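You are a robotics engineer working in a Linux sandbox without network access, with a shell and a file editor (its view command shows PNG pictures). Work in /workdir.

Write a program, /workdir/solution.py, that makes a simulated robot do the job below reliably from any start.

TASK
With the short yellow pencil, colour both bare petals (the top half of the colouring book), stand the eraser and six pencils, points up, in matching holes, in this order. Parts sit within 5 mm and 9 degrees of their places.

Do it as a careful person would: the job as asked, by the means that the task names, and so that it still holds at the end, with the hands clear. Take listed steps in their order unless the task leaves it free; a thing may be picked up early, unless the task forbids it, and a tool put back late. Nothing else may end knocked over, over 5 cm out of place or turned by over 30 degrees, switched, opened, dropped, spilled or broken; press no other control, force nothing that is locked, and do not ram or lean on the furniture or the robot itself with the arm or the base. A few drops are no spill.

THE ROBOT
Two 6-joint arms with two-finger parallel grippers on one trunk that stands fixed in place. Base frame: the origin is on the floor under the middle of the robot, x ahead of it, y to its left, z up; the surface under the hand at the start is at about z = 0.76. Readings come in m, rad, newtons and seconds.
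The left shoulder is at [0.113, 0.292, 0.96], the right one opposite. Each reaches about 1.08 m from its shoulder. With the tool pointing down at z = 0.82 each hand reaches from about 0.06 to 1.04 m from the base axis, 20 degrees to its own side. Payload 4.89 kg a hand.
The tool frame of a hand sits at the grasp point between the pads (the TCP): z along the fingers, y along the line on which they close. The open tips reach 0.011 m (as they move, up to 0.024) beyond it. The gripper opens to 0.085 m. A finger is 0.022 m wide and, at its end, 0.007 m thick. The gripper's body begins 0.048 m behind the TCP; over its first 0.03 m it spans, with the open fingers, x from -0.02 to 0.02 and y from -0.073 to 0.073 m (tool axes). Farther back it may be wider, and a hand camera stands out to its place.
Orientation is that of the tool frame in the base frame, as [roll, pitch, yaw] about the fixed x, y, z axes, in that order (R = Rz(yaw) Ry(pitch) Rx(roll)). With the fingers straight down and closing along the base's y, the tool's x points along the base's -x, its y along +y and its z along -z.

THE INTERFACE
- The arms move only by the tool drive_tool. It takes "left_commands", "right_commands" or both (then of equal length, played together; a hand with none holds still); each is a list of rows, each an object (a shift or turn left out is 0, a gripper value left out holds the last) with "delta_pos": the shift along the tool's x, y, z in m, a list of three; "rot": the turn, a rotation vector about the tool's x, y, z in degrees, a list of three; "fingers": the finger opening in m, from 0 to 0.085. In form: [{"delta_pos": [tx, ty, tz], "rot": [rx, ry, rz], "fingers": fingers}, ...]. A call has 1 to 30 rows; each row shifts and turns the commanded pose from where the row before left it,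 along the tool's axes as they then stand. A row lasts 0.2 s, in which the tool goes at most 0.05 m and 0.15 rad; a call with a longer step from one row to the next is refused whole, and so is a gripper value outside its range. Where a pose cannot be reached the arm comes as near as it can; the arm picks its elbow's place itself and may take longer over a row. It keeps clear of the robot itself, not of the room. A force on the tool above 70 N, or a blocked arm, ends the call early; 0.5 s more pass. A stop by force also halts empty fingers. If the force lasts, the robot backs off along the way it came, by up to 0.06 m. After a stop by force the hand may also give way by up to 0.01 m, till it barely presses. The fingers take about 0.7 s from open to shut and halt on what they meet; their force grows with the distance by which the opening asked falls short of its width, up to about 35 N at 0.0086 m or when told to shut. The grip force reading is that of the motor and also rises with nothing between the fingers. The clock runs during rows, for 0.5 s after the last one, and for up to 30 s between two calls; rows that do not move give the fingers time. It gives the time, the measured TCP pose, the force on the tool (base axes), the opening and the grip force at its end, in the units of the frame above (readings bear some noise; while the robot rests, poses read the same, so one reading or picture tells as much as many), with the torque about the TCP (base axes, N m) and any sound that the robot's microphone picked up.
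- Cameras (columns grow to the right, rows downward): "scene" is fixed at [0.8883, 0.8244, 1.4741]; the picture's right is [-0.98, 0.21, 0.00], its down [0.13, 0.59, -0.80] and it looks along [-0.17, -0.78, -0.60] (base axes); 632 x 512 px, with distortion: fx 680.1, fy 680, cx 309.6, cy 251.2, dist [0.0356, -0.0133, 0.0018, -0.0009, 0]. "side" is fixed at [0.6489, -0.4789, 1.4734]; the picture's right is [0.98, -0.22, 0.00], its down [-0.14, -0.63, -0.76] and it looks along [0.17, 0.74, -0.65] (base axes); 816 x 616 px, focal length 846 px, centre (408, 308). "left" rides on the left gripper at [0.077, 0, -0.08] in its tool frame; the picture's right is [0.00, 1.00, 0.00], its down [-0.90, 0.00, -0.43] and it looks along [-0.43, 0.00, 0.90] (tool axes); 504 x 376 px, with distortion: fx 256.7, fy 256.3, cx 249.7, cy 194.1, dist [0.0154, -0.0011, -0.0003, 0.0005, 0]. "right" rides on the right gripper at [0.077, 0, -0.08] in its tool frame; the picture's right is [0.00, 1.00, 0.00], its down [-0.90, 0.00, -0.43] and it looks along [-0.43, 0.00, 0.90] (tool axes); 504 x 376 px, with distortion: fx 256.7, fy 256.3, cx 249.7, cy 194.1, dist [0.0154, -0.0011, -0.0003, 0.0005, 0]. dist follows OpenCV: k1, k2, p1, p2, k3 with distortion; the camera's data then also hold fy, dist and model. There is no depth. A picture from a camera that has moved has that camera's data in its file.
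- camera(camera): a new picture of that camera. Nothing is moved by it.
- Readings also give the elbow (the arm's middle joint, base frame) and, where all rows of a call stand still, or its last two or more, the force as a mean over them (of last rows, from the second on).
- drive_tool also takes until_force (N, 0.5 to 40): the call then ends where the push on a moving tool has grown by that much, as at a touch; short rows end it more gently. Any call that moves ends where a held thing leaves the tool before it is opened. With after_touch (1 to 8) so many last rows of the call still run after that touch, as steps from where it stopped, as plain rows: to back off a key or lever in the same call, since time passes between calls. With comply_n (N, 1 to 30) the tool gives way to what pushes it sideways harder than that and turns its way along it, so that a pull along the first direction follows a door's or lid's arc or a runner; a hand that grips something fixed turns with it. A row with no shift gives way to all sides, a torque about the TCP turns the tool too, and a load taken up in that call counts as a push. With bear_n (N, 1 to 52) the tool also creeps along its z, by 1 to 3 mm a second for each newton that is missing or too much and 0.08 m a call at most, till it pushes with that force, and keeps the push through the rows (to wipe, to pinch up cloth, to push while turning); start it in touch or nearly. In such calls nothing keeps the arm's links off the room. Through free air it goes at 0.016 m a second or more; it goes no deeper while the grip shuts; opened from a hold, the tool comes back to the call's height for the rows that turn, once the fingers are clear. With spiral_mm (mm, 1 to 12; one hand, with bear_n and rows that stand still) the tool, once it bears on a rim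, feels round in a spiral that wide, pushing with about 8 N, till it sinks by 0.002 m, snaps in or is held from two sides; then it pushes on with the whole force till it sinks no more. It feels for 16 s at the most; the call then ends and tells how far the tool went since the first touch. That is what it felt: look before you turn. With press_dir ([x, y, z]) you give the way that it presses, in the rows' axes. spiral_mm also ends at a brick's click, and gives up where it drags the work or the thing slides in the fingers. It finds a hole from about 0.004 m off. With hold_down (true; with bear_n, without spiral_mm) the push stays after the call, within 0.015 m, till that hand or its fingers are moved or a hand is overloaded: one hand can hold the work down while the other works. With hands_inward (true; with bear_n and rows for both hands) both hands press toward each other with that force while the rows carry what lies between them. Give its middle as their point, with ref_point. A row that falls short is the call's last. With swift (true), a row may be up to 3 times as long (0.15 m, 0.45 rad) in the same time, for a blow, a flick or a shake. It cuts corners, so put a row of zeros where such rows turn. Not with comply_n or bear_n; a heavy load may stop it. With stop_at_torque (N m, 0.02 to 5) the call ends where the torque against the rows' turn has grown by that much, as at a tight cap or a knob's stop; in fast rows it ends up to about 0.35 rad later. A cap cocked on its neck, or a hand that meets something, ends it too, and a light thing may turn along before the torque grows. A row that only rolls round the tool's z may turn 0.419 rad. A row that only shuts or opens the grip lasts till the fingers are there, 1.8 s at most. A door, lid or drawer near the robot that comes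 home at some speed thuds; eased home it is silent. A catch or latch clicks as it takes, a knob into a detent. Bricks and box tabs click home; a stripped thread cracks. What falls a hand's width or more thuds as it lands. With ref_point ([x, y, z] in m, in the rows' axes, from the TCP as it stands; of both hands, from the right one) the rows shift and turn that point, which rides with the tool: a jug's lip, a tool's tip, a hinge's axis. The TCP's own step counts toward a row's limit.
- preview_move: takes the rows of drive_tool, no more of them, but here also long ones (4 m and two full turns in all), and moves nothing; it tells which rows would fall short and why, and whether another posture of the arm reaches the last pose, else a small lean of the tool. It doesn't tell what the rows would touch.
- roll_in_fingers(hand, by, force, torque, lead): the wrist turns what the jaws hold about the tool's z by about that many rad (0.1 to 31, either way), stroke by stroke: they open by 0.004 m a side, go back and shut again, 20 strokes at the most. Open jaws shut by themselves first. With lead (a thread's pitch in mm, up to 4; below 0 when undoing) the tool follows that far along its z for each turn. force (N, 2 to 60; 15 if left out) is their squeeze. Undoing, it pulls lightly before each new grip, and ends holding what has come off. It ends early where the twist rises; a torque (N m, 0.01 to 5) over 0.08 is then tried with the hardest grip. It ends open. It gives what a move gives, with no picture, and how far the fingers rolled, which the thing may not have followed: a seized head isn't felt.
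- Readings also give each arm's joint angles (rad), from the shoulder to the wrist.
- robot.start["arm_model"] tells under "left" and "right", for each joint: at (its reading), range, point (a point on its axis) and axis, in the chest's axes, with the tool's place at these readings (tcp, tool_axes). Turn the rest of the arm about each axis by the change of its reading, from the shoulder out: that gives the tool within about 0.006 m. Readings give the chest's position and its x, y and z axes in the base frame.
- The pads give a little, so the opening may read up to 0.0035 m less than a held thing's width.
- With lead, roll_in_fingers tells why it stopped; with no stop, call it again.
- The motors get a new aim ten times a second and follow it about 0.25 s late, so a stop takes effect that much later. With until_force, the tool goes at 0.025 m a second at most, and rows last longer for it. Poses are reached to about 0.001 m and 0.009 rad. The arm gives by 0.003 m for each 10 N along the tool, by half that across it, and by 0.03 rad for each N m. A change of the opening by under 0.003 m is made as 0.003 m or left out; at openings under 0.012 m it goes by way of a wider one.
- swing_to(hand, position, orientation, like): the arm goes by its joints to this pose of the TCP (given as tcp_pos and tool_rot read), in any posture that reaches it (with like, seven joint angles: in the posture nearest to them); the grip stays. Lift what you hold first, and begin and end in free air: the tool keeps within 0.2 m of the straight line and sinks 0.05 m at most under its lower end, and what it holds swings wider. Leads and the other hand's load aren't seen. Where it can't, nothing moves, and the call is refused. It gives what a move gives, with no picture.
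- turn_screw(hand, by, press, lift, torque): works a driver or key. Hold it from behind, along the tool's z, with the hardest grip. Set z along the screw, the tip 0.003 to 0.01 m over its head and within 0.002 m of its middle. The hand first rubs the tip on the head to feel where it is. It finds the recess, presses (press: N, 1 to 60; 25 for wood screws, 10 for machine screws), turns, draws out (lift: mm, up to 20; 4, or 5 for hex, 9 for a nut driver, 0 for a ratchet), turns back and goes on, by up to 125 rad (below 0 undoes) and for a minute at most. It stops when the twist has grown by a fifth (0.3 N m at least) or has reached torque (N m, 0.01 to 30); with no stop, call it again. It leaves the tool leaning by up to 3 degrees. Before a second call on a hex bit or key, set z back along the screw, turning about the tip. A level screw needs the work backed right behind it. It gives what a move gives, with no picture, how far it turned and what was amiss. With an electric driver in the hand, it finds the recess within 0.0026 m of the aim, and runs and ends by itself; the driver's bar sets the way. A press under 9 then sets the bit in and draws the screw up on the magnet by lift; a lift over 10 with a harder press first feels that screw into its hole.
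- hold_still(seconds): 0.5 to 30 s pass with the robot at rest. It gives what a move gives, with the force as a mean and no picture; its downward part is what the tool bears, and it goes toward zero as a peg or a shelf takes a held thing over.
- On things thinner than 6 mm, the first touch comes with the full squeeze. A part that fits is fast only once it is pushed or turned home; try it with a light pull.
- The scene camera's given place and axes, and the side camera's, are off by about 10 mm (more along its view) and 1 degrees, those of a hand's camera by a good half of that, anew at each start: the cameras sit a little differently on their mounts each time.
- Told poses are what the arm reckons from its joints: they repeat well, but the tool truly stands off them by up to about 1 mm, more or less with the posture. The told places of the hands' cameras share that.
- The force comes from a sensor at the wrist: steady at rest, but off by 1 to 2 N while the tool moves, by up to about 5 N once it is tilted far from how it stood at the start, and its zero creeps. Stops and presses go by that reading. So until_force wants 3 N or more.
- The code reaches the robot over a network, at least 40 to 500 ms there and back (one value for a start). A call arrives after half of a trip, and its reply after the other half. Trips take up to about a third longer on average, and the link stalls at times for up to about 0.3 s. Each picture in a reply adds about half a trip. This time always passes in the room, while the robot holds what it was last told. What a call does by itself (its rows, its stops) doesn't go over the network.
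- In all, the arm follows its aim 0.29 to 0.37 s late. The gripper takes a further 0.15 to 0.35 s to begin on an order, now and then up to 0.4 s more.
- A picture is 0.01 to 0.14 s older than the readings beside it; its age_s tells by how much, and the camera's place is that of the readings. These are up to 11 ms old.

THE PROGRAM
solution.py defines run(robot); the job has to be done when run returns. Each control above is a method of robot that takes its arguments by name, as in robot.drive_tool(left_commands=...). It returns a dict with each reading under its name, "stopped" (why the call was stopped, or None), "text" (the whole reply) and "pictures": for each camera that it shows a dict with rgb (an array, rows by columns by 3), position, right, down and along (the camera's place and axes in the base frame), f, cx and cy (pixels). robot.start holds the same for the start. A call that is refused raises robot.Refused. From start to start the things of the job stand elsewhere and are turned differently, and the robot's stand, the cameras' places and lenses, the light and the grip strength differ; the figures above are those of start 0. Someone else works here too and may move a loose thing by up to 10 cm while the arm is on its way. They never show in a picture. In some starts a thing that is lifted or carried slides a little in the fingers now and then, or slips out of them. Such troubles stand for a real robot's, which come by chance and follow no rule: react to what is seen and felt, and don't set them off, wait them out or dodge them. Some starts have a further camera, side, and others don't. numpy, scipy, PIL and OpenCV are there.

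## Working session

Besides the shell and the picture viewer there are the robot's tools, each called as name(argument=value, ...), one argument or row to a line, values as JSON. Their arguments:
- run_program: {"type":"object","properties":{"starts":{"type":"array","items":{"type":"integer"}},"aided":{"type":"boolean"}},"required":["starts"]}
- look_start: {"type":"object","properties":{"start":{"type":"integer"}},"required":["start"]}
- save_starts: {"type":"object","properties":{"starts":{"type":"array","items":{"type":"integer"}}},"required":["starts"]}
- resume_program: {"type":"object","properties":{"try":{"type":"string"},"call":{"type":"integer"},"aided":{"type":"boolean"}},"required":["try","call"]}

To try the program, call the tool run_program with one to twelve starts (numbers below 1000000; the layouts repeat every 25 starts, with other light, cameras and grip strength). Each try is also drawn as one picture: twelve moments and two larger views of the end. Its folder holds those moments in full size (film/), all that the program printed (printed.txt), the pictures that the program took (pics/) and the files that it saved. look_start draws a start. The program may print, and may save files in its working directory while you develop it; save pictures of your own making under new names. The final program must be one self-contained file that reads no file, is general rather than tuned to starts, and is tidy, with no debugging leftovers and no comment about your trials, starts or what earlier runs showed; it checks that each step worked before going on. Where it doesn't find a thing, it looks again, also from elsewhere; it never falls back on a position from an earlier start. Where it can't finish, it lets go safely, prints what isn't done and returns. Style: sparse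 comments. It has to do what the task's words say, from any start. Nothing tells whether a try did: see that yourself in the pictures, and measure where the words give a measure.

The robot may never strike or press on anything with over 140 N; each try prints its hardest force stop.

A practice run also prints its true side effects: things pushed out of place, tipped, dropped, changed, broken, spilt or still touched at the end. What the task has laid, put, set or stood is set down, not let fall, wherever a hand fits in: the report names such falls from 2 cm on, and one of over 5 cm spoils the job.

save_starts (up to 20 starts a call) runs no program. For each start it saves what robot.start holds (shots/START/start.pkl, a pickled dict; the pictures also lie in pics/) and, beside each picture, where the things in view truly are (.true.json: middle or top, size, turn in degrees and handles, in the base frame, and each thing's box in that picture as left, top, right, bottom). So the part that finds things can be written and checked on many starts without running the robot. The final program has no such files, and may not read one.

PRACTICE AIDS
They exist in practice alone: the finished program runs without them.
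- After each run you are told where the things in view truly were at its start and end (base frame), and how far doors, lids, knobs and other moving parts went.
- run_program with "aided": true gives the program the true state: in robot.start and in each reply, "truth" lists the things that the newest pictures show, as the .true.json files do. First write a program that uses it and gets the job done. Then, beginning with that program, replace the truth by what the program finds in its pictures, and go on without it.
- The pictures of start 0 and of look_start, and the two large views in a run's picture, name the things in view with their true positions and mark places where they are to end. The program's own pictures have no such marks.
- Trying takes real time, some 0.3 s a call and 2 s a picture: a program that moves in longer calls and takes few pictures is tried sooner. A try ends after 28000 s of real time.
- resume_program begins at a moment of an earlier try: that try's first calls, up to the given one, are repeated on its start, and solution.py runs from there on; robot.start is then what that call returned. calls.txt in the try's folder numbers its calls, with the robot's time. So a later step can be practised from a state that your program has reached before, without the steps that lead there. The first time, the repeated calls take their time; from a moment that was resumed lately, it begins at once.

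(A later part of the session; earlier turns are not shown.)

```bash
cd /workdir; ls -la --time-style=full-iso runs/015_start0 runs/015_start1 | grep -E 'trace|calls|film.png|solution'; grep -n -A8 -E 't6[5-9][0-9] +> (pick|hold)' runs/015_start0/trace.txt | cut -c1-170| tail -22; echo; awk '{t=substr($1,2)+0} t>=784' runs/015_start0/trace.txt | grep -v -E 'spot |best_grasp|lower left 0.0[5-9]' | cut -c1-150 | sed -n 1,75p
```

```text
-rw-r--r--  1 agent agent    15241 1970-01-01 00:00:00.000000000 +0000 calls.txt
-rw-r--r--  1 agent agent  1220537 1970-01-01 00:00:00.000000000 +0000 film.png
-rw-r--r--  1 agent agent    70401 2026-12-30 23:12:33.352928228 +0000 solution.py
-rw-r--r--  1 agent agent    41072 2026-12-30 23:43:46.449460671 +0000 trace.txt
-rw-r--r--  1 agent agent     25640 1970-01-01 00:00:00.000000000 +0000 calls.txt
-rw-r--r--  1 agent agent   1247888 1970-01-01 00:00:00.000000000 +0000 film.png
-rw-r--r--  1 agent agent     70401 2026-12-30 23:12:33.628693066 +0000 solution.py
-rw-r--r--  1 agent agent     69350 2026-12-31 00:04:27.579115015 +0000 trace.txt
259:t687   > pick right yellow .
260-t687     best_grasp right yellow -> G(0.000,0,0) 
261-t690     TRUE [0.648, -0.048, 0.763] yaw 19.0 tilt 0 [0.76, 0.767] view 119
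262-t690     spot yellow # # -> True ([ 0.6502 -0.0462  0.7635],0.3462,1.0623,0.8062)
263-t690     spot yellow # # -> True ([ 0.6499 -0.0462  0.7635],0.3452,1.0827,0.8128)
264-t697     lower right 0.0857 -> False at [ 0.6508 -0.0456  0.8131] F[ 1.3 -0.1 -0.1] w0.0157 butt [ 0.7054 -0.0261  0.7923]
265-t701     lower right 0.0400 -> True at [ 0.6507 -0.0458  0.7846] F[0.5 0.6 1. ] w0.0157 butt [ 0.7053 -0.0263  0.7638]
266-t703     grip right 0 -> 0.0080 at [ 0.6507 -0.0458  0.7846] F[0.3 0.4 0.6] w0.0080 butt [ 0.7053 -0.0263  0.7638]
267-t704   > lay right [ 0.6245 -0.0542  0.76  ] 3.4907

t784 PRINT colour: the arm fell short
t784 > recover
t784   > lay right [ 0.6245 -0.0542  0.76  ] 0.4002
t793     lower right 0.0350 -> True at [ 0.6241 -0.0544  0.7847] F[1.2 0.4 0.8] w0.0080 butt [ 0.5836 -0.0716  0.7639]
t795     grip right 0.0160 -> 0.0163 at [ 0.6241 -0.0544  0.7848] F[0.5 0.3 0.4] w0.0163 butt [ 0.5836 -0.0716  0.764 ]
t797 > pick left sleeve .
t804   TRUE [0.926, 0.187, 0.766] yaw -119.0 tilt 0 [0.76, 0.772] view 122
t816   lower left 0.0400 -> True at [0.9381 0.2106 0.7858] F[0.4 0.6 0.7] w0.0368
t819   grip left 0 -> 0.0211 at [0.9381 0.2105 0.7867] F[ 0.8  0.3 -0.2] w0.0211
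t820 > lay left [0.6145 0.5058 0.76  ] 0.9387
t832   lower left 0.0350 -> True at [0.6013 0.488  0.7868] F[0.6 0.3 0.4] w0.0211 butt [0.5962 0.481  0.7662]
t833   grip left 0.0360 -> 0.0358 at [0.6014 0.488  0.7868] F[0.9 0.3 0.2] w0.0358 butt [0.5963 0.481  0.7662]
t835 > upend sleeve
t835   > pick left sleeve . 0.8500
t842     TRUE [0.616, 0.509, 0.766] yaw 55.0 tilt 0 [0.76, 0.772] view 123
t847     lower left 0.0359 -> False at [0.6302 0.5299 0.8135] F[0.2 0.1 0.4] w0.0358
t852     lower left 0.0400 -> True at [0.63   0.5303 0.7845] F[0.7 0.2 1. ] w0.0358
t854     grip left 0 -> 0.0208 at [0.63   0.5302 0.7853] F[0.6 0.  0.5] w0.0208
t860   TRUE [0.614, 0.505, 0.832] yaw -154.0 tilt 90 [0.801, 0.863] view 124
t860   silhouette sleeve [0.6142 0.5055 0.8005] [-0.0001  0.0018  1.    ] -> (0.9584,0.0000) 
t866   lower left 0.0250 -> True at [0.6034 0.4907 0.8168] F[ 1.3  1.2 -0.1] w0.0208 butt [0.6147 0.5061 0.7592]
t868   grip left 0.0390 -> 0.0387 at [0.6034 0.4907 0.8168] F[ 0.8  0.8 -0.6] w0.0387 butt [0.6147 0.5061 0.7592]
t875   TRUE [0.615, 0.506, 0.791] yaw 142.0 tilt 90 [0.76, 0.822] view 125
t875   silhouette sleeve [0.6147 0.5061 0.7592] [0. 0. 1.] -> (1.3953,-0.0040) 
t877   grip left 0 -> 0.0102 at [0.6076 0.5119 0.8258] F[ 0.5  2.2 -0.6] w0.0102
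t878   TRUE [0.615, 0.506, 0.831] yaw 52.0 tilt 89 [0.799, 0.862] view 126
t878   silhouette sleeve [0.6148 0.5064 0.7987] [ 0.002  -0.0009  1.    ] -> (1.3327,-0.0044) 
t878 > insert sleeve
t883   TRUE [1.011, 0.123, 0.865] yaw 124.0 tilt 90 [0.834, 0.896] view 127
t883   refine -> 0.7069 [1.0116 0.1834 0.7983 1.5698]
t883   silhouette sleeve [1.012  0.124  0.8339] [-0.0059 -0.0004  1.    ] -> (1.2287,-0.0048) 
t894   grip left 0.0220 -> 0.0221 at [1.0034 0.1243 0.8364] F[ 0.9  2.  -0.9] w0.0221 butt [1.0129 0.1243 0.7698]
t896   TRUE [1.012, 0.124, 0.801] yaw -81.0 tilt 90 [0.77, 0.832] view 128
t896   silhouette sleeve [1.0115 0.1237 0.7983] [0. 0. 1.] -> (0.8246,0.0048) 
t896 > pick left orange .
t900   TRUE [0.733, 0.116, 0.763] yaw 4.0 tilt 0 [0.76, 0.767] view 129
t911   lower left 0.0400 -> True at [0.7553 0.1187 0.7846] F[1.1 0.6 0.5] w0.0160
t912   grip left 0 -> 0.0080 at [0.7553 0.1187 0.7847] F[0.6 0.5 0.1] w0.0080
t914 > lay left [0.6145 0.5058 0.76  ] -0.0212
t922   lower left 0.0350 -> True at [0.6352 0.5057 0.7845] F[0.8 0.2 0.4] w0.0080 butt [0.5772 0.5069 0.7638]
t924   grip left 0.0160 -> 0.0163 at [0.6352 0.5057 0.7846] F[ 1.   0.4 -0.2] w0.0163 butt [0.5772 0.5068 0.7639]
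t925 > upend orange
t925   > pick left orange . 0.8500
t929     TRUE [0.613, 0.506, 0.763] yaw -1.0 tilt 0 [0.76, 0.767] view 130
t934     lower left 0.0350 -> False at [0.6346 0.5061 0.8144] F[ 0.5 -1.3 -0.6] w0.0160
t939     lower left 0.0400 -> True at [0.6346 0.5062 0.7854] F[ 0.6 -1.8  0.6] w0.0160
t940     grip left 0 -> 0.0080 at [0.6346 0.5062 0.7855] F[ 0.7 -1.5 -0.2] w0.0080
t946   TRUE [0.614, 0.507, 0.838] yaw 85.0 tilt 90 [0.8, 0.876] view 131
t946   silhouette orange [0.6142 0.5069 0.8007] [ 0.0014 -0.0012  1.    ] -> (1.1849,-0.0004) 
t952   lower left 0.0250 -> True at [0.593  0.5074 0.8201] F[ 0.8  1.6 -0.6] w0.0080 butt [0.6144 0.5071 0.7606]
t953   grip left 0.0190 -> 0.0195 at [0.5929 0.5074 0.8201] F[ 0.6  1.7 -1.1] w0.0195 butt [0.6143 0.5071 0.7606]
t955   TRUE [0.614, 0.507, 0.798] yaw 59.0 tilt 90 [0.76, 0.836] view 132
t955   silhouette orange [0.6144 0.5071 0.7606] [0. 0. 1.] -> (1.2740,-0.0012) 
t957   grip left 0 -> 0.0067 at [0.6001 0.5169 0.822 ] F[ 0.7  1.2 -0.9] w0.0067
t958   TRUE [0.615, 0.508, 0.838] yaw 58.0 tilt 90 [0.8, 0.876] view 133
t958   silhouette orange [0.6152 0.5078 0.8002] [-0.0001  0.003   1.    ] -> (0.9566,-0.0008) 
t958 > insert orange
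t963   TRUE [1.011, 0.146, 0.87] yaw 27.0 tilt 90 [0.832, 0.908] view 134
t963   refine -> 0.6379 [1.012  0.1832 0.7983 1.5671]
t963   silhouette orange [1.0115 0.1461 0.8323] [0.003  0.0036 1.    ] -> (0.9359,-0.0008) 
t973   grip left 0.0120 -> 0.0122 at [0.9976 0.1564 0.8323] F[ 0.9  1.4 -0.6] w0.0122 butt [1.0116 0.1463 0.7709]
t974   TRUE [1.012, 0.146, 0.808] yaw 115.0 tilt 90 [0.77, 0.846] view 135
t974   silhouette orange [1.0119 0.1465 0.7983] [0. 0. 1.] -> (0.8783,0.0044) 
t974 > pick left grey .
t981   TRUE [0.665, 0.207, 0.763] yaw -112.0 tilt 0 [0.76, 0.767] view 136
t992   lower left 0.0400 -> True at [0.6649 0.2076 0.7845] F[0.8 0.3 0.5] w0.0163
t994   grip left 0 -> 0.0080 at [0.6649 0.2076 0.7845] F[ 1.2  0.  -0.4] w0.0080
t995 > lay left [0.6145 0.5058 0.76  ] -0.0212
t1004   lower left 0.0350 -> True at [0.6156 0.5059 0.7846] F[1.2 0.3 0. ] w0.0080 butt [0.5716 0.5069 0.7638]
t1006   grip left 0.0160 -> 0.0163 at [0.6156 0.5059 0.7846] F[ 0.9  0.4 -0.2] w0.0163 butt [0.5716 0.5069 0.7638]
t1007 > upend grey
t1007   > pick left grey . 0.8500
t1016     TRUE [0.616, 0.506, 0.763] yaw -1.0 tilt 0 [0.76, 0.767] view 137
t1020     lower left 0.0350 -> False at [0.6428 0.5063 0.8146] F[ 0.2 -1.3 -0.4] w0.0160
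t1025     lower left 0.0400 -> True at [0.6431 0.5063 0.7853] F[ 0.6 -1.5  0.7] w0.0160
```

```bash
cd /workdir; awk '{t=substr($1,2)+0} t>=1190 && t<1345' runs/015_start1/trace.txt | grep -v -E 'spot |best_grasp|lower left 0.0[6-9]' | cut -c1-190; echo; awk '{t=substr($1,2)+0} t>=1840 && t<1870' runs/015_start1/trace.txt | cut -c1-190
```

```text
t1190     grip left 0 -> 0.0080 at [0.541  0.3011 0.7849] F[-0.4 -0.3  4.7] w0.0080
t1196   TRUE [0.519, 0.31, 0.844] yaw 105.0 tilt 90 [0.8, 0.888] view 93
t1196   silhouette grey [0.5195 0.3109 0.8002] [-0.0017 -0.0074  1.    ] -> (0.7594,0.0000) 
t1201   lower left 0.0250 -> True at [0.4997 0.3188 0.8314] F[ 0.5  0.4 -2.8] w0.0080 butt [0.5194 0.3109 0.7599]
t1202   grip left 0.0190 -> 0.0192 at [0.4997 0.3187 0.8314] F[ 0.3  0.6 -3.1] w0.0192 butt [0.5194 0.3108 0.7599]
t1205   TRUE [0.519, 0.31, 0.804] yaw 37.0 tilt 90 [0.76, 0.848] view 94
t1205   silhouette grey [0.5194 0.3109 0.7599] [0. 0. 1.] -> (1.4948,-0.0008) 
t1206   grip left 0 -> 0.0066 at [0.5092 0.3243 0.8339] F[ 0.4  1.3 -3. ] w0.0066
t1207   TRUE [0.519, 0.31, 0.843] yaw -136.0 tilt 90 [0.799, 0.887] view 95
t1207   silhouette grey [0.5196 0.3111 0.7993] [-0.0024 -0.0023  1.    ] -> (0.8192,0.0000) 
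t1207 > insert grey
t1212   TRUE [0.912, -0.034, 0.875] yaw -67.0 tilt 90 [0.831, 0.919] view 96
t1212   refine -> 0.2672 [ 0.9102 -0.0208  0.7988  1.5376]
t1212   silhouette grey [ 0.9122 -0.0334  0.8312] [ 0.0033 -0.0046  1.    ] -> (0.5227,0.0000) 
t1216   lower left 0.0500 -> True at [ 0.8989 -0.0239  0.8729] F[ 0.6  0.5 -1.6] w0.0066 butt [ 0.9126 -0.0333  0.7988]
t1233   ['the left tool went since the first touch: [0.0007, -0.0002, -0.0025]']
t1234   lower left 0.0350 -> True at [ 0.8989 -0.0236  0.8703] F[ 3.2  1.8 -2.4] w0.0073 butt [ 0.9143 -0.0326  0.7965]
t1252   ['the left tool went since the first touch: [0.0062, -0.0006, -0.0019]']
t1253   lower left 0.0350 -> True at [ 0.9054 -0.0243  0.8683] F[ 1.   0.5 -1.8] w0.0066 butt [ 0.9204 -0.0323  0.7943]
t1253 PRINT stow: the grey pencil did not go into its hole
t1253 > recover
t1254   > lay left [0.5198 0.3103 0.76  ] -0.4084
t1261     lower left 0.0350 -> True at [0.5476 0.2982 0.7848] F[ 0.1 -0.6  5.1] w0.0066 butt [0.4799 0.328  0.7681]
t1262     grip left 0.0160 -> 0.0161 at [0.5476 0.2982 0.7849] F[-0.2 -0.7  5. ] w0.0161 butt [0.4799 0.328  0.7682]
t1265 > upend grey
t1265   > pick left grey . 0.8500
t1267     TRUE [0.524, 0.311, 0.763] yaw -25.0 tilt 0 [0.76, 0.767] view 97
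t1271     lower left 0.0350 -> False at [0.5505 0.2991 0.8149] F[-0.1  0.   4.8] w0.0157
t1276     lower left 0.0400 -> True at [0.5505 0.2989 0.7851] F[-0.2 -0.4  5.8] w0.0157
t1277     grip left 0 -> 0.0080 at [0.5505 0.2989 0.7851] F[-0.3 -0.7  5. ] w0.0080
t1283   TRUE [0.52, 0.31, 0.843] yaw 93.0 tilt 90 [0.799, 0.887] view 98
t1283   silhouette grey [0.5202 0.3108 0.7998] [-0.0007 -0.      1.    ] -> (0.7777,-0.0012) 
t1288   lower left 0.0250 -> True at [0.5001 0.3194 0.8326] F[ 1.4  0.5 -2. ] w0.0080 butt [0.5198 0.3108 0.7612]
t1289   grip left 0.0190 -> 0.0192 at [0.5001 0.3194 0.8326] F[ 1.4  0.5 -2.4] w0.0192 butt [0.5198 0.3108 0.7612]
t1291   TRUE [0.519, 0.31, 0.804] yaw 97.0 tilt 90 [0.76, 0.848] view 99
t1291   silhouette grey [0.5198 0.3108 0.761 ] [0. 0. 1.] -> (1.4360,-0.0012) 
t1293   grip left 0 -> 0.0066 at [0.5096 0.3243 0.8345] F[-0.1  2.6 -2.6] w0.0066
t1294   TRUE [0.519, 0.31, 0.844] yaw 112.0 tilt 90 [0.8, 0.888] view 100
t1294   silhouette grey [0.5198 0.3104 0.8009] [-0.0013  0.0048  1.    ] -> (0.7201,-0.0008) 
t1294 > insert grey
t1299   TRUE [0.912, -0.034, 0.878] yaw 110.0 tilt 90 [0.834, 0.922] view 101
t1299   refine -> 0.2241 [ 0.91   -0.0201  0.7988  1.5698]
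t1299   silhouette grey [ 0.9118 -0.0336  0.8348] [0.0014 0.0047 1.    ] -> (0.5262,-0.0008) 
t1305   lower left 0.0500 -> True at [ 0.8979 -0.0246  0.8732] F[ 0.7  0.7 -1.6] w0.0066 butt [ 0.9117 -0.0349  0.7998]
t1322   ['the left tool went since the first touch: [0.0001, 0.0001, -0.0012]']
t1323   lower left 0.0350 -> True at [ 0.8975 -0.0257  0.8718] F[ 0.6  1.8 -1.6] w0.0066 butt [ 0.9119 -0.0355  0.7984]
t1341   ['the left tool went since the first touch: [0.0007, -0.0077, -0.0013]']
t1342   lower left 0.0350 -> True at [ 0.8977 -0.0339  0.8705] F[ 1.1  2.1 -0.9] w0.0066 butt [ 0.9121 -0.044   0.7971]
t1342 PRINT stow: the grey pencil did not go into its hole
t1342 > recover
t1343   > lay left [0.5198 0.3103 0.76  ] -0.4084

t1840   grip left 0.0120 -> 0.0119 at [ 0.8955 -0.0078  0.8444] F[ 1.2  1.  -2.1] w0.0119 butt [ 0.9097 -0.0184  0.7708]
t1841   TRUE [0.909, -0.018, 0.814] yaw 174.0 tilt 90 [0.77, 0.858] view 134
t1841   silhouette blue [ 0.9098 -0.0177  0.7988] [0. 0. 1.] -> (0.6556,-0.0020) 
t1841 best_grasp left green -> None 
t1841 bare_spot green -> [0.5198 0.3103 0.76  ] 
t1841 > pick right green .
t1846   best_grasp right green -> G(0.000,180,35) 
t1850   TRUE [0.844, -0.029, 0.763] yaw -120.0 tilt 0 [0.76, 0.767] view 135
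t1850   spot green # # -> True ([ 0.8441 -0.0289  0.7635],-2.1064,1.2869,1.0935)
t1850   spot green # # -> True ([ 0.8443 -0.0289  0.7635],-2.1034,1.3215,1.1253)
t1856   lower right 0.0838 -> False at [ 0.843  -0.0339  0.8163] F[ 1.2 -1.6 -0.8] w0.0164
t1861   lower right 0.0400 -> True at [ 0.8432 -0.0345  0.7858] F[ 1.3 -1.4  0.1] w0.0164
t1863   grip right 0 -> 0.0080 at [ 0.8432 -0.0345  0.7858] F[ 1.1 -1.3 -0.9] w0.0080
t1864 > lay right [0.5198 0.3103 0.76  ] 0.3491
t1865 PRINT stow: out of reach
t1865 > recover
t1865   bare_spot None -> [0.5198 0.3103 0.76  ] 
t1865   > lay right [0.5198 0.3103 0.76  ] 0.8344
t1865   PRINT right hand: out of reach
t1865 > search green [0.5198 0.3103 0.76  ]
```

```bash
cd /workdir; awk '{t=substr($1,2)+0} t>=1040 && /> insert/{p=1} /> pick/{p=0} p' runs/015_start0/trace.txt | cut -c1-170; echo; awk '{t=substr($1,2)+0} t<1180 && /> insert/{p=1} /> pick/{p=0} p' runs/015_start1/trace.txt | cut -c1-170; awk '{t=substr($1,2)+0} t>675 && t<715' runs/015_start0/trace.txt | grep -E 'lay|STOP|PRINT' | cut -c1-170
```

```text
t1045 > insert grey
t1050   TRUE [1.012, 0.166, 0.876] yaw 109.0 tilt 90 [0.832, 0.92] view 141
t1050   refine -> 0.6810 [1.0117 0.1833 0.7983 1.5671]
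t1050   silhouette grey [1.0115 0.1659 0.8327] [0.0014 0.0047 1.    ] -> (0.8457,-0.0012) 
t1059   lower left 0.0500 -> True at [0.9977 0.1761 0.8433] F[ 0.7  1.9 -0.1] w0.0067 butt [1.0113 0.1661 0.7702]
t1060   grip left 0.0120 -> 0.0122 at [0.9977 0.176  0.8433] F[ 0.5  2.  -0.6] w0.0122 butt [1.0113 0.166  0.7702]
t1062   TRUE [1.012, 0.165, 0.814] yaw -175.0 tilt 90 [0.77, 0.858] view 142
t1062   silhouette grey [1.0116 0.1666 0.7983] [0. 0. 1.] -> (0.5396,-0.0012) 
t1062 best_grasp left blue -> G(-0.030,0,35) 
t1125 > insert blue
t1130   TRUE [1.011, 0.185, 0.877] yaw 106.0 tilt 90 [0.833, 0.921] view 148
t1130   refine -> 0.6638 [1.012  0.1831 0.7983 1.5675]
t1130   silhouette blue [1.0106 0.1853 0.8341] [-0.0002  0.0059  1.    ] -> (1.1390,-0.0012) 
t1134   lower left 0.0500 -> True at [0.9975 0.196  0.8708] F[ 0.8  1.9 -1.9] w0.0067 butt [1.0115 0.1856 0.7974]
t1154   ['the left tool went since the first touch: [0.0009, -0.0005, -0.0013]']
t1155   lower left 0.0350 -> True at [0.9982 0.1956 0.8424] F[ 1.4  2.1 -1.1] w0.0067 butt [1.0124 0.1846 0.7691]
t1156   grip left 0.0120 -> 0.0122 at [0.9991 0.1944 0.8423] F[ 0.9  2.  -1.6] w0.0122 butt [1.0126 0.1836 0.7689]
t1158   TRUE [1.01, 0.186, 0.814] yaw 54.0 tilt 90 [0.77, 0.858] view 149
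t1158   silhouette blue [1.012  0.1864 0.7983] [0. 0. 1.] -> (0.7462,-0.0016) 
t1158 best_grasp left green -> G(-0.020,180,20) 
t1228 > insert green
t1233   TRUE [1.011, 0.205, 0.876] yaw -47.0 tilt 90 [0.832, 0.92] view 155
t1233   refine -> 0.6121 [1.0102 0.1834 0.7983 1.5886]
t1233   silhouette green [1.0117 0.2055 0.833 ] [0.001  0.0007 1.    ] -> (1.3949,-0.0016) 
t1242   lower left 0.0500 -> True at [0.9966 0.2159 0.8447] F[ 1.   1.8 -0.7] w0.0067 butt [1.0102 0.2067 0.7713]
t1244   grip left 0.0120 -> 0.0122 at [0.9966 0.2159 0.8447] F[ 0.4  2.  -1.6] w0.0122 butt [1.0102 0.2067 0.7713]
t1245   TRUE [1.01, 0.207, 0.814] yaw 113.0 tilt 90 [0.77, 0.858] view 156
t1245   silhouette green [1.0098 0.2067 0.7983] [0. 0. 1.] -> (0.8403,0.0000) 
t1245 best_grasp left red -> G(0.000,0,0) 
t1309 > insert red
t1314   TRUE [1.01, 0.226, 0.877] yaw 143.0 tilt 90 [0.833, 0.921] view 162
t1314   refine -> 0.5948 [1.0101 0.1832 0.7983 1.5878]
t1314   silhouette red [1.0103 0.2266 0.8334] [0.0017 0.0019 1.    ] -> (1.3402,-0.0004) 
t1324   lower left 0.0500 -> True at [0.9957 0.235  0.8449] F[ 0.8  2.1 -1.2] w0.0067 butt [1.0089 0.2258 0.771 ]
t1325   grip left 0.0120 -> 0.0122 at [0.9957 0.235  0.8449] F[ 0.6  2.  -1.9] w0.0122 butt [1.0089 0.2258 0.771 ]
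t1327   TRUE [1.009, 0.225, 0.814] yaw 140.0 tilt 90 [0.77, 0.858] view 163
t1327   silhouette red [1.0094 0.2265 0.7983] [0. 0. 1.] -> (0.7551,-0.0004) 
t1327 best_grasp left yellow -> G(0.000,0,0) 
t1391 > insert yellow
t1396   TRUE [1.008, 0.246, 0.877] yaw -86.0 tilt 90 [0.833, 0.921] view 169
t1396   refine -> 0.5172 [1.0099 0.1836 0.7983 1.5884]
t1396   silhouette yellow [1.0089 0.2464 0.8342] [-0.0011 -0.0041  1.    ] -> (1.0534,-0.0016) 
t1401   lower left 0.0500 -> True at [0.9946 0.2562 0.8729] F[ 0.9  1.9 -1. ] w0.0067 butt [1.0091 0.2468 0.7989]
t1420   ['the left tool went since the first touch: [-0.0005, -0.0014, -0.0013]']
t1422   lower left 0.0350 -> True at [0.994  0.2546 0.8437] F[ 1.3  3.1 -1.4] w0.0070 butt [1.0094 0.2458 0.7698]
t1423   grip left 0.0120 -> 0.0122 at [0.994  0.2546 0.8437] F[ 1.   2.4 -1.9] w0.0122 butt [1.0094 0.2458 0.7698]
t1425   TRUE [1.009, 0.247, 0.814] yaw -164.0 tilt 90 [0.77, 0.858] view 170
t1425   silhouette yellow [1.0088 0.2469 0.7983] [0. 0. 1.] -> (0.8812,0.0044) 
t1431 PRINT Done.

t1034 > insert sleeve
t1040   TRUE [0.912, -0.077, 0.866] yaw 74.0 tilt 89 [0.835, 0.897] view 82
t1040   refine -> 0.6897 [ 0.9114 -0.0178  0.7988  1.5729]
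t1040   silhouette sleeve [ 0.9135 -0.0766  0.8341] [-0.0019  0.0027  1.    ] -> (1.1487,-0.0044) 
t1050   lower left 0.0500 -> True at [ 0.9047 -0.0765  0.8359] F[ 1.7 -0.6 -0.8] w0.0105 butt [ 0.9132 -0.0767  0.7693]
t1051   grip left 0.0220 -> 0.0220 at [ 0.9043 -0.0767  0.8357] F[ 0.9  0.  -2.2] w0.0220 butt [ 0.9128 -0.0769  0.7691]
t1053   TRUE [0.912, -0.077, 0.801] yaw -96.0 tilt 90 [0.77, 0.832] view 83
t1053   silhouette sleeve [ 0.9115 -0.0775  0.7988] [0. 0. 1.] -> (0.6460,-0.0060) 
t1053 best_grasp left orange -> G(0.000,0,0) 
t1112 > insert orange
t1116   TRUE [0.911, -0.055, 0.87] yaw -111.0 tilt 90 [0.832, 0.908] view 89
t1116   refine -> 0.5776 [ 0.9119 -0.0173  0.7988  1.5618]
t1116   silhouette orange [ 0.9111 -0.0552  0.8333] [0.0018 0.0019 1.    ] -> (0.8048,-0.0008) 
t1121   lower left 0.0500 -> True at [ 0.8984 -0.0449  0.8601] F[ 1.3 -0.2 -1.9] w0.0066 butt [ 0.9116 -0.0545  0.7985]
t1140   ['the left tool went since the first touch: [-0.0053, -0.0039, -0.001]']
t1141   lower left 0.0350 -> True at [ 0.8938 -0.0485  0.8319] F[ 1.2 -0.1 -2.4] w0.0066 butt [ 0.9071 -0.0587  0.7704]
t1143   grip left 0.0120 -> 0.0119 at [ 0.8925 -0.0482  0.8322] F[ 0.7  1.1 -3.5] w0.0119 butt [ 0.9057 -0.0578  0.7706]
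t1144   TRUE [0.906, -0.058, 0.808] yaw 174.0 tilt 90 [0.77, 0.846] view 90
t1144   silhouette orange [ 0.9116 -0.054   0.7988] [0. 0. 1.] -> (0.9740,0.0092) 
t1144 best_grasp left grey -> G(-0.030,0,-20) 
t704   > lay right [ 0.6245 -0.0542  0.76  ] 3.4907
t711 PRINT colour: the arm fell short
t711   > lay right [ 0.6245 -0.0542  0.76  ] 0.4002
```

```bash
cd /workdir; ls; ls src runs; wc -l src/*; cat mkd.sh; cat mk.sh
```

```text
__pycache__
cal0.txt
dev.py
mk.sh
mkd.sh
pics
runs
shots
solution.py
src
start0
t1.py
t10.py
t11.py
t12.py
t13.py
t14.py
t15.py
t2.py
t3.py
t4.py
t5.py
t6.py
t7.py
t8.py
t9.py
v
runs:
003_start0
004_start7
005_start0
006_start1
007_start0
008_start0
009_start0
010_start0
011_start0
012_start0
013_start0
014_start1
014_start10
014_start13
014_start2
014_start7
014_start8
015_start0
015_start1

src:
a_head.py
b_view.py
c_arm.py
d_petal.py
e10.py
e11.py
e2.py
e3.py
e4.py
e5.py
e6.py
e7.py
e8.py
e9.py
e_find.py
explib.py
f_holder.py
g_desk.py
h_colour.py
i_job.py
keep_e10.py
xlib.py
z_debug.py
    70 src/a_head.py
   205 src/b_view.py
   170 src/c_arm.py
    64 src/d_petal.py
    61 src/e10.py
    37 src/e11.py
    28 src/e2.py
    20 src/e3.py
    18 src/e4.py
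    37 src/e5.py
    71 src/e6.py
    37 src/e7.py
    46 src/e8.py
    61 src/e9.py
   130 src/e_find.py
    43 src/explib.py
    86 src/f_holder.py
   110 src/g_desk.py
   111 src/h_colour.py
   434 src/i_job.py
    61 src/keep_e10.py
    20 src/xlib.py
    68 src/z_debug.py
  1988 total
#!/bin/bash
cd /workdir; ./mk.sh a_head b_view c_arm e_find f_holder g_desk d_petal h_colour i_job "$@"
#!/bin/bash
cd /workdir/src; cat $(for n in "$@"; do echo $n.py; done) > ../solution.py; python -m py_compile ../solution.py
```

```bash
cd /workdir; cat src/a_head.py src/b_view.py src/c_arm.py
```

```text
"""Colour the two bare petals, then stand the eraser and the six pencils in the holder."""
from collections import namedtuple

import cv2
import numpy as np
from scipy import ndimage
from scipy.optimize import least_squares, linear_sum_assignment
from scipy.spatial.transform import Rotation

UP = np.array([0.0, 0.0, 1.0])
HANDS = ("left", "right")
TABLE = 0.76


class Trouble(Exception):
    """A step did not work out."""


def unit(v):
    v = np.asarray(v, float)
    return v / np.maximum(np.linalg.norm(v, axis=-1, keepdims=True), 1e-12)


def turn(vector):
    return Rotation.from_rotvec(vector).as_matrix()


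def heading(angle):
    return np.array([np.cos(angle), np.sin(angle), 0.0])


def bearing(v):
    return np.arctan2(v[1], v[0])


def wrap(angle):
    return (angle + np.pi) % (2 * np.pi) - np.pi


def attitude(yaw, tilt=0.0, roll=0.0):
    """Tool axes: the fingers lean from straight down by tilt towards yaw, the camera trails."""
    return turn(UP * yaw) @ turn([0, -tilt, 0]) @ np.diag([-1.0, 1.0, -1.0]) @ turn(UP * roll)


def tool_pose(reading, hand):
    axes = Rotation.from_euler("xyz", reading[hand + "_tool_rot"]).as_matrix()
    return np.array(reading[hand + "_tcp_pos"], float), axes


def finger_reach(opening):
    """How far the finger tips stand beyond the TCP."""
    return float(np.interp(opening, [0, 0.02, 0.04, 0.06, 0.085], [0.0245, 0.0243, 0.0228, 0.0193, 0.011]))


def lattice(low, high, pitch=1.0):
    """Points that fill a box."""
    spans = [np.linspace(a, b, min(2 + int((b - a) / pitch), 12)) for a, b in zip(low, high)]
    return np.stack(np.meshgrid(*spans), -1).reshape(-1, 3)


def finger_parts(opening, pitch=1.0):
    """Point sets in the tool frame whose hulls cover both fingers and their links."""
    half, tip = opening / 2, finger_reach(opening)
    knuckle = lattice([-0.016, half, tip - 0.05], [0.016, half + 0.028, tip - 0.045], pitch)
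    root = knuckle * [1.25, 0.07 / (half + 0.028), 0] + [0, 0, -0.055]
    parts = [lattice([-0.011, half, tip - 0.04], [0.011, half + 0.007, tip], pitch),
             lattice([-0.008, half, tip - 0.04], [0.008, half + 0.014, tip - 0.003], pitch),
             lattice([-0.015, half, tip - 0.055], [0.015, half + 0.028, tip - 0.04], pitch),
             np.vstack([knuckle + t * (root - knuckle) for t in np.linspace(0, 1, 4)])]
    return [part * [1, side, 1] for part in parts for side in (1, -1)]


# ---------------------------------------------------------------- cameras

def camera_axes(picture):
    axes = np.array([picture["right"], picture["down"], picture["along"]], float).T
    return Rotation.from_matrix(axes).as_matrix()


class Mount:
    """Where a hand's camera sits in the tool frame: as told, and as measured."""

    def __init__(self, start, hand):
        place, axes = tool_pose(start, hand)
        picture = start["pictures"][hand]
        self.told_place = axes.T @ (np.asarray(picture["position"]) - place)
        self.told_axes = axes.T @ camera_axes(picture)
        self.error = np.zeros(6)
        self.measured = False
        self.gain = np.ones(3, np.float32)

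    def pose(self):
        return self.told_place + self.error[:3], turn(self.error[3:]) @ self.told_axes

    def balance(self, views):
        """Set the colour gains so that the desk, which fills most of the pictures, comes out grey."""
        levels = np.log(np.concatenate([view.rgb[view.free > 0][::17] for view in views]) + 4.0)
        tints = levels - levels.mean(1, keepdims=True)
        desk = np.median(tints, 0)
        for _ in range(3):
            off = np.linalg.norm(tints - desk, axis=1)
            desk = np.median(tints[off <= np.percentile(off, 60)], 0)
        self.gain = np.float32(150 * np.exp(-desk - np.median(levels.mean(1))))


class View:
    """A picture from a hand's camera, with the tool's pose at that moment."""

    def __init__(self, picture, mount, opening):
        self.rgb = np.asarray(picture["rgb"])
        self.mount, self.opening = mount, opening
        self.focal = np.array([picture["f"], picture.get("fy", picture["f"])], float)
        self.centre = np.array([picture["cx"], picture["cy"]], float)
        self.dist = np.asarray(picture.get("dist", np.zeros(5)), float)
        self.tool_axes = camera_axes(picture) @ mount.told_axes.T
        self.tool_place = np.asarray(picture["position"]) - self.tool_axes @ mount.told_place
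        self.free = cv2.erode(self.unhidden(), disc(4 if mount.measured else 15))

    def pose(self):
        place, axes = self.mount.pose()
        return self.tool_place + self.tool_axes @ place, self.tool_axes @ axes

    def from_tool(self, points):
        return self.tool_place + np.asarray(points) @ self.tool_axes.T

    def project(self, points):
        place, axes = self.pose()
        q = (np.asarray(points, float) - place) @ axes
        depth = np.maximum(q[..., 2], 1e-3)
        x, y = np.clip(q[..., 0] / depth, -2, 2), np.clip(q[..., 1] / depth, -2, 2)
        k1, k2, p1, p2, k3 = self.dist
        r = x * x + y * y
        gain = 1 + r * (k1 + r * (k2 + r * k3))
        u = x * gain + 2 * p1 * x * y + p2 * (r + 2 * x * x)
        v = y * gain + p1 * (r + 2 * y * y) + 2 * p2 * x * y
        return np.stack([u, v], -1) * self.focal + self.centre

    def sight(self, pixels):
        """Lines of sight in the camera's own axes."""
        pixels = np.asarray(pixels, float)
        flat = ((pixels - self.centre) / self.focal).reshape(-1, 1, 2)
        flat = cv2.undistortPoints(flat, np.eye(3), self.dist).reshape(pixels.shape)
        return unit(np.concatenate([flat, np.ones(pixels.shape[:-1] + (1,))], -1))

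    def rays(self, pixels):
        return self.sight(pixels) @ self.pose()[1].T

    def on_level(self, pixels, z):
        place, rays = self.pose()[0], self.rays(pixels)
        return place + rays * ((z - place[2]) / rays[..., 2:])

    def unhidden(self):
        """Mask of the pixels that the gripper leaves free."""
        mask = np.full(self.rgb.shape[:2], 255, np.uint8)
        for part in finger_parts(self.opening) + [lattice([-0.02, -0.073, -0.07], [0.02, 0.073, -0.055])]:
            cv2.fillConvexPoly(mask, cv2.convexHull(np.int32(self.project(self.from_tool(part)))), 0)
        return mask

    def sample(self, points, smooth=0.0):
        """Colours at a grid of points in space, and which of them are in sight."""
        pixels = self.project(points).astype(np.float32)
        image = blur(self.rgb, smooth) if smooth else self.rgb.astype(np.float32)
        colours = cv2.remap(image, pixels, None, cv2.INTER_CUBIC, borderMode=cv2.BORDER_REPLICATE)
        return np.maximum(colours, 0) * self.mount.gain, cv2.remap(self.free, pixels, None, cv2.INTER_NEAREST) > 0


class Chart:
    """A level grid of points: rows run along its direction, columns to the left of it."""

    def __init__(self, middle, size, step, yaw=0.0):
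        self.step = step
        self.shape = tuple(int(round(s / step)) + 1 for s in size)
        self.axes = np.array([heading(yaw), heading(yaw + np.pi / 2)])
        self.origin = np.asarray(middle, float) - (np.array(self.shape) - 1) * step / 2 @ self.axes
        self.points = self.place(np.moveaxis(np.indices(self.shape), 0, -1))

    def shift(self, offset):
        self.origin, self.points = self.origin + offset, self.points + offset

    def place(self, cells):
        return self.origin + np.asarray(cells, float) * self.step @ self.axes

    def cell(self, points):
        return (np.asarray(points) - self.origin) @ self.axes.T / self.step

    def read(self, image, points):
        """The image's values under the points."""
        cells = np.moveaxis(self.cell(np.atleast_2d(points)), -1, 0)
        return ndimage.map_coordinates(np.float32(image), cells, order=1, mode="nearest")


def blur(image, sigma):
    return cv2.GaussianBlur(np.asarray(image, np.float32), (0, 0), sigma)


def disc(radius):
    size = 2 * int(round(radius)) + 1
    return cv2.getStructuringElement(cv2.MORPH_ELLIPSE, (size, size))


def depth_inside(mask):
    return cv2.distanceTransform(np.pad(mask.astype(np.uint8), 1), cv2.DIST_L2, 5)[1:-1, 1:-1]


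def intersect(places, rays, weights):
    """Nearest points to bundles of lines: places (v, 3), rays (v, n, 3), weights (v, n)."""
    across = (np.eye(3) - rays[..., None] * rays[..., None, :]) * weights[..., None, None]
    sums = np.einsum("vnij,vj->ni", across, places)
    return np.linalg.solve(across.sum(0) + 1e-9 * np.eye(3), sums[..., None])[..., 0]


def peak_offset(before, top, after):
    bend = before - 2 * top + after
    return 0.5 * (before - after) / bend if bend < 0 else 0.0


def track_texture(views, chart, reach):
    """Pixels (view, point, 2) of the same printed details in all views; nan where not found."""
    half, maps = 12, []
    for view in views:
        colours, seen = view.sample(chart.points)
        grey = np.log(np.maximum(colours[..., 1], 0) + 8)
        seen = cv2.erode(seen.astype(np.uint8), np.ones((2 * half + 1,) * 2, np.uint8), borderValue=0)
        maps.append((blur(grey, 1.2) - blur(grey, 5), seen))
    detail, seen = maps[0]
    corners = cv2.goodFeaturesToTrack(detail, 160, 0.02, 10, mask=seen, blockSize=11)
    if corners is None:
        raise Trouble("nothing to measure the camera by")
    cells = corners[:, 0, ::-1].astype(int)
    pixels = np.full((len(views), len(cells), 2), np.nan)
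    for j, (row, col) in enumerate(cells):
        patch = detail[row - half:row + half + 1, col - half:col + half + 1]
        pixels[0, j] = views[0].project(chart.place([row, col]))
        top, left = max(row - half - reach, 0), max(col - half - reach, 0)
        for i, (other, other_seen) in enumerate(maps[1:], 1):
            window = other[top:row + half + reach + 1, left:col + half + reach + 1]
            score = cv2.matchTemplate(window, patch, cv2.TM_CCOEFF_NORMED)
            r, c = np.unravel_index(score.argmax(), score.shape)
            inside = 0 < r < score.shape[0] - 1 and 0 < c < score.shape[1] - 1
            if inside and score[r, c] > 0.8 and other_seen[top + half + r, left + half + c]:
                fine = [r + peak_offset(*score[r - 1:r + 2, c]), c + peak_offset(*score[r, c - 1:c + 2])]
                pixels[i, j] = views[i].project(chart.place(np.add(fine, [top + half, left + half])))
    return pixels[:, np.isfinite(pixels[..., 0]).sum(0) >= 3]


def measure_mount(views, middle):
    """Fit the camera's place on the hand so that all views agree on the details round middle."""
    mount = views[0].mount
    chart = Chart(middle, (0.3, 0.36), 0.001)
    for reach, scale in ((24, 1.5), (7, 0.4)):
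        pixels = track_texture(views, chart, reach)
        found = np.isfinite(pixels[..., 0])
        if pixels.shape[1] < 15:
            raise Trouble("too few details to measure the camera by")
        sights = np.array([v.sight(np.nan_to_num(p)) for v, p in zip(views, pixels)])
        weights = found.astype(float)

        def misses(error):
            mount.error = error
            poses = [v.pose() for v in views]
            places = np.array([p for p, _ in poses])
            rays = np.array([s @ axes.T for s, (_, axes) in zip(sights, poses)])
            points = intersect(places, rays, weights)
            return np.cross(unit(points - places[:, None]), rays) * views[0].focal[0], points

        def residuals(error):
            return np.r_[(misses(error)[0] * np.sqrt(weights)[..., None])[found].ravel(), error / 0.02]

        for _ in range(4):
            error = least_squares(residuals, mount.error, x_scale=0.01).x
            miss, points = misses(error)
            miss = np.linalg.norm(miss, axis=-1)
            weights = found / (1 + (miss / scale) ** 2) ** 2 + 1e-6 * found
    mount.measured = True
    return float(np.median(miss[found])), points[(weights > 0.3).sum(0) >= 3]


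# ---------------------------------------------------------------- arms

UPPER_ARM, FOREARM, WRIST_OFFSET, WRIST_LINK, HAND_LENGTH = 0.425, 0.392, 0.1334, 0.1, 0.242
WIDE = 0.085
CRUISE = TABLE + 0.14


class Slipped(Trouble):
    """The thing in the fingers is gone."""


def lean_and_spin(axes):
    """Split tool axes into a turn about a level axis and a yaw."""
    sine = np.cross(-UP, axes[:, 2])
    lean = unit(sine) * np.arctan2(np.linalg.norm(sine), -axes[2, 2])
    return lean, bearing(-(turn(-lean) @ axes)[:, 0])


def angle_between(axes, other):
    return float(np.linalg.norm(Rotation.from_matrix(axes.T @ other).as_rotvec()))


class Arm:
    """One arm with its gripper and camera; keeps track of the pose that it was told."""

    def __init__(self, robot, hand):
        self.robot, self.hand, self.reading = robot, hand, robot.start
        model = robot.start["arm_model"][hand]
        self.side = 1 if hand == "left" else -1
        self.base = np.add(robot.start["chest position"], model["point"][0])
        self.limits = np.delete(model["range"], 2, 0)
        self.mount = Mount(robot.start, hand)
        self.place, self.axes = self.pose()
        self.load = None

    def pose(self):
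        return tool_pose(self.reading, self.hand)

    def width(self):
        return self.reading[self.hand + "_width"]

    def force(self):
        return np.array(self.reading[self.hand + "_contact_force"], float)

    def joints(self, place, axes):
        """Joint angles for a pose, elbow up; None where the arm is too short."""
        wrist = place - HAND_LENGTH * axes[:, 2] - self.base
        swing = bearing(wrist) + self.side * np.arcsin(min(WRIST_OFFSET / np.hypot(*wrist[:2]), 1))
        ahead, across = heading(swing), heading(swing + np.pi / 2)
        link = unit(np.cross(axes[:, 2], across))
        out, up = (wrist - WRIST_LINK * link) @ ahead, wrist[2] - WRIST_LINK * link[2]
        cosine = (out ** 2 + up ** 2 - UPPER_ARM ** 2 - FOREARM ** 2) / (2 * UPPER_ARM * FOREARM)
        if abs(cosine) > 1:
            return None
        elbow = np.arccos(cosine)
        shoulder = np.arctan2(out, up) - np.arctan2(FOREARM * np.sin(elbow), UPPER_ARM + FOREARM * cosine)
        pitch = shoulder + elbow - np.arctan2(-link[2], link @ ahead)
        bend = np.arccos(-self.side * axes[:, 2] @ across)
        roll = np.arctan2(-axes[:, 1] @ link, -axes[:, 0] @ link)
        return np.array([-self.side * swing, shoulder, elbow, pitch, bend, self.side * roll])

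    def reaches(self, place, axes, slack=1.0):
        """Whether the pose lies well inside the joints' ranges."""
        joints = self.joints(place, axes)
        low = self.limits[:, 0] + slack * np.array([0.1, 0.1, 0.25, 0.1, 0.1, 0.08])
        high = self.limits[:, 1] - slack * np.array([0.1, 0.1, 0.15, 0.1, 0.1, 0.08])
        return joints is not None and bool(np.all((joints > low) & (joints < high)))

    def way(self, start, goal, step=0.045):
        """Poses along a straight line, turning the way round that the last joint allows."""
        ends = [self.joints(*start), self.joints(*goal)]
        if ends[0] is None or ends[1] is None:
            raise Trouble("out of reach")
        (lean0, spin0), (lean1, spin1) = lean_and_spin(start[1]), lean_and_spin(goal[1])
        rough = self.side * (ends[1] - ends[0]) @ [-1, 0, 0, 0, 0, 1]
        spin = rough + wrap(spin1 - spin0 - rough)
        count = max(np.linalg.norm(goal[0] - start[0]) / step, (np.linalg.norm(lean1 - lean0) + abs(spin)) / 0.145)
        count = max(int(np.ceil(count - 1e-6)), 1)
        return [(start[0] + t * (goal[0] - start[0]), turn(lean0 + t * (lean1 - lean0)) @ attitude(spin0 + t * spin))
                for t in np.arange(1, count + 1) / count]

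    def send(self, rows, **options):
        self.reading = self.robot.drive_tool(**{self.hand + "_commands": rows}, **options)
        stopped = self.reading["stopped"] or ""
        if "now the measured" in stopped:
            self.place, self.axes = self.pose()
        if "left the tool" in stopped:
            raise Slipped("it slipped from the fingers")
        return stopped

    def follow(self, poses, opening=None, **options):
        """Drive through the poses; True if a touch that was asked for ended the move."""
        for first in range(0, len(poses), 30):
            rows, start = [], (self.place, self.axes)
            for place, axes in poses[first:first + 30]:
                rows.append({"delta_pos": (self.axes.T @ (place - self.place)).tolist(),
                             "rot": Rotation.from_matrix(self.axes.T @ axes).as_rotvec(degrees=True).tolist()})
                self.place, self.axes = place, axes
            if opening is not None:
                rows[0]["fingers"] = float(opening)
            stopped = self.send(rows, **options)
            place, axes = self.pose()
            if "on the row's line" in stopped and angle_between(start[1], self.axes) < 1e-3:
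                line = unit(self.place - start[0])
                self.place = start[0] + line * ((place - start[0]) @ line)
                return True
            if stopped or np.linalg.norm(place - self.place) > 0.006 or angle_between(axes, self.axes) > 0.04:
                self.place, self.axes = place, axes
                raise Trouble(stopped or "the arm fell short")
            self.place = place + np.clip(self.place - place, -0.0008, 0.0008)
            drift = Rotation.from_matrix(self.axes @ axes.T).as_rotvec()
            self.axes = turn(np.clip(drift, -0.005, 0.005)) @ axes
        return False

    def move(self, *goals, opening=None, step=0.045, **options):
        """Go in straight lines through the goals, each a place and axes."""
        poses = [(self.place, self.axes)]
        for place, axes in goals:
            poses += self.way(poses[-1], (np.asarray(place, float), axes), step)
        return self.follow(poses[1:], opening, **options)

    def shift(self, offset, **options):
        return self.move((self.place + offset, self.axes), **options)

    def rise(self):
        if self.place[2] < CRUISE - 0.005:
            self.move((np.r_[self.place[:2], CRUISE], self.axes))

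    def travel(self, place, axes, opening=None):
        """Rise clear of the things on the desk, cross over and come down to the pose."""
        self.rise()
        above = [(np.r_[place[:2], CRUISE], axes)] if place[2] < CRUISE else []
        self.move(*above, (place, axes), opening=opening)

    def park(self):
        self.travel(np.array([0.43, self.side * 0.53, 1.0]), attitude(0))

    def lower(self, distance, force=3.5, step=0.0015):
        """Go straight down till something is touched; False if nothing was."""
        return self.shift(-UP * distance, step=step, until_force=force)

    def grip(self, opening):
        self.send([{"fingers": float(opening)}])
        return self.width()

    def carried(self, point):
        """Where a point of the tool frame is now."""
        place, axes = self.pose()
        return place + axes @ point

    def look(self):
        picture = self.robot.camera(camera=self.hand)["pictures"][self.hand]
        return View(picture, self.mount, self.width())

    def outward(self, point):
        return bearing(np.asarray(point) - self.base)

    def look_at(self, target, distance, yaw=0.0, tilt=0.0, roll=0.0, floor=CRUISE - 0.01):
        """Take a picture of a point, leaning further out where the reach needs it."""
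        eye, camera = self.mount.pose()
        for extra in np.arange(0, 0.7, 0.07):
            axes = attitude(yaw, tilt + extra, roll)
            place = target - axes @ (eye + camera[:, 2] * distance)
            place[2] = max(place[2], floor)
            if self.reaches(place, axes):
                self.travel(place, axes, WIDE)
                return self.look()
        return None
```

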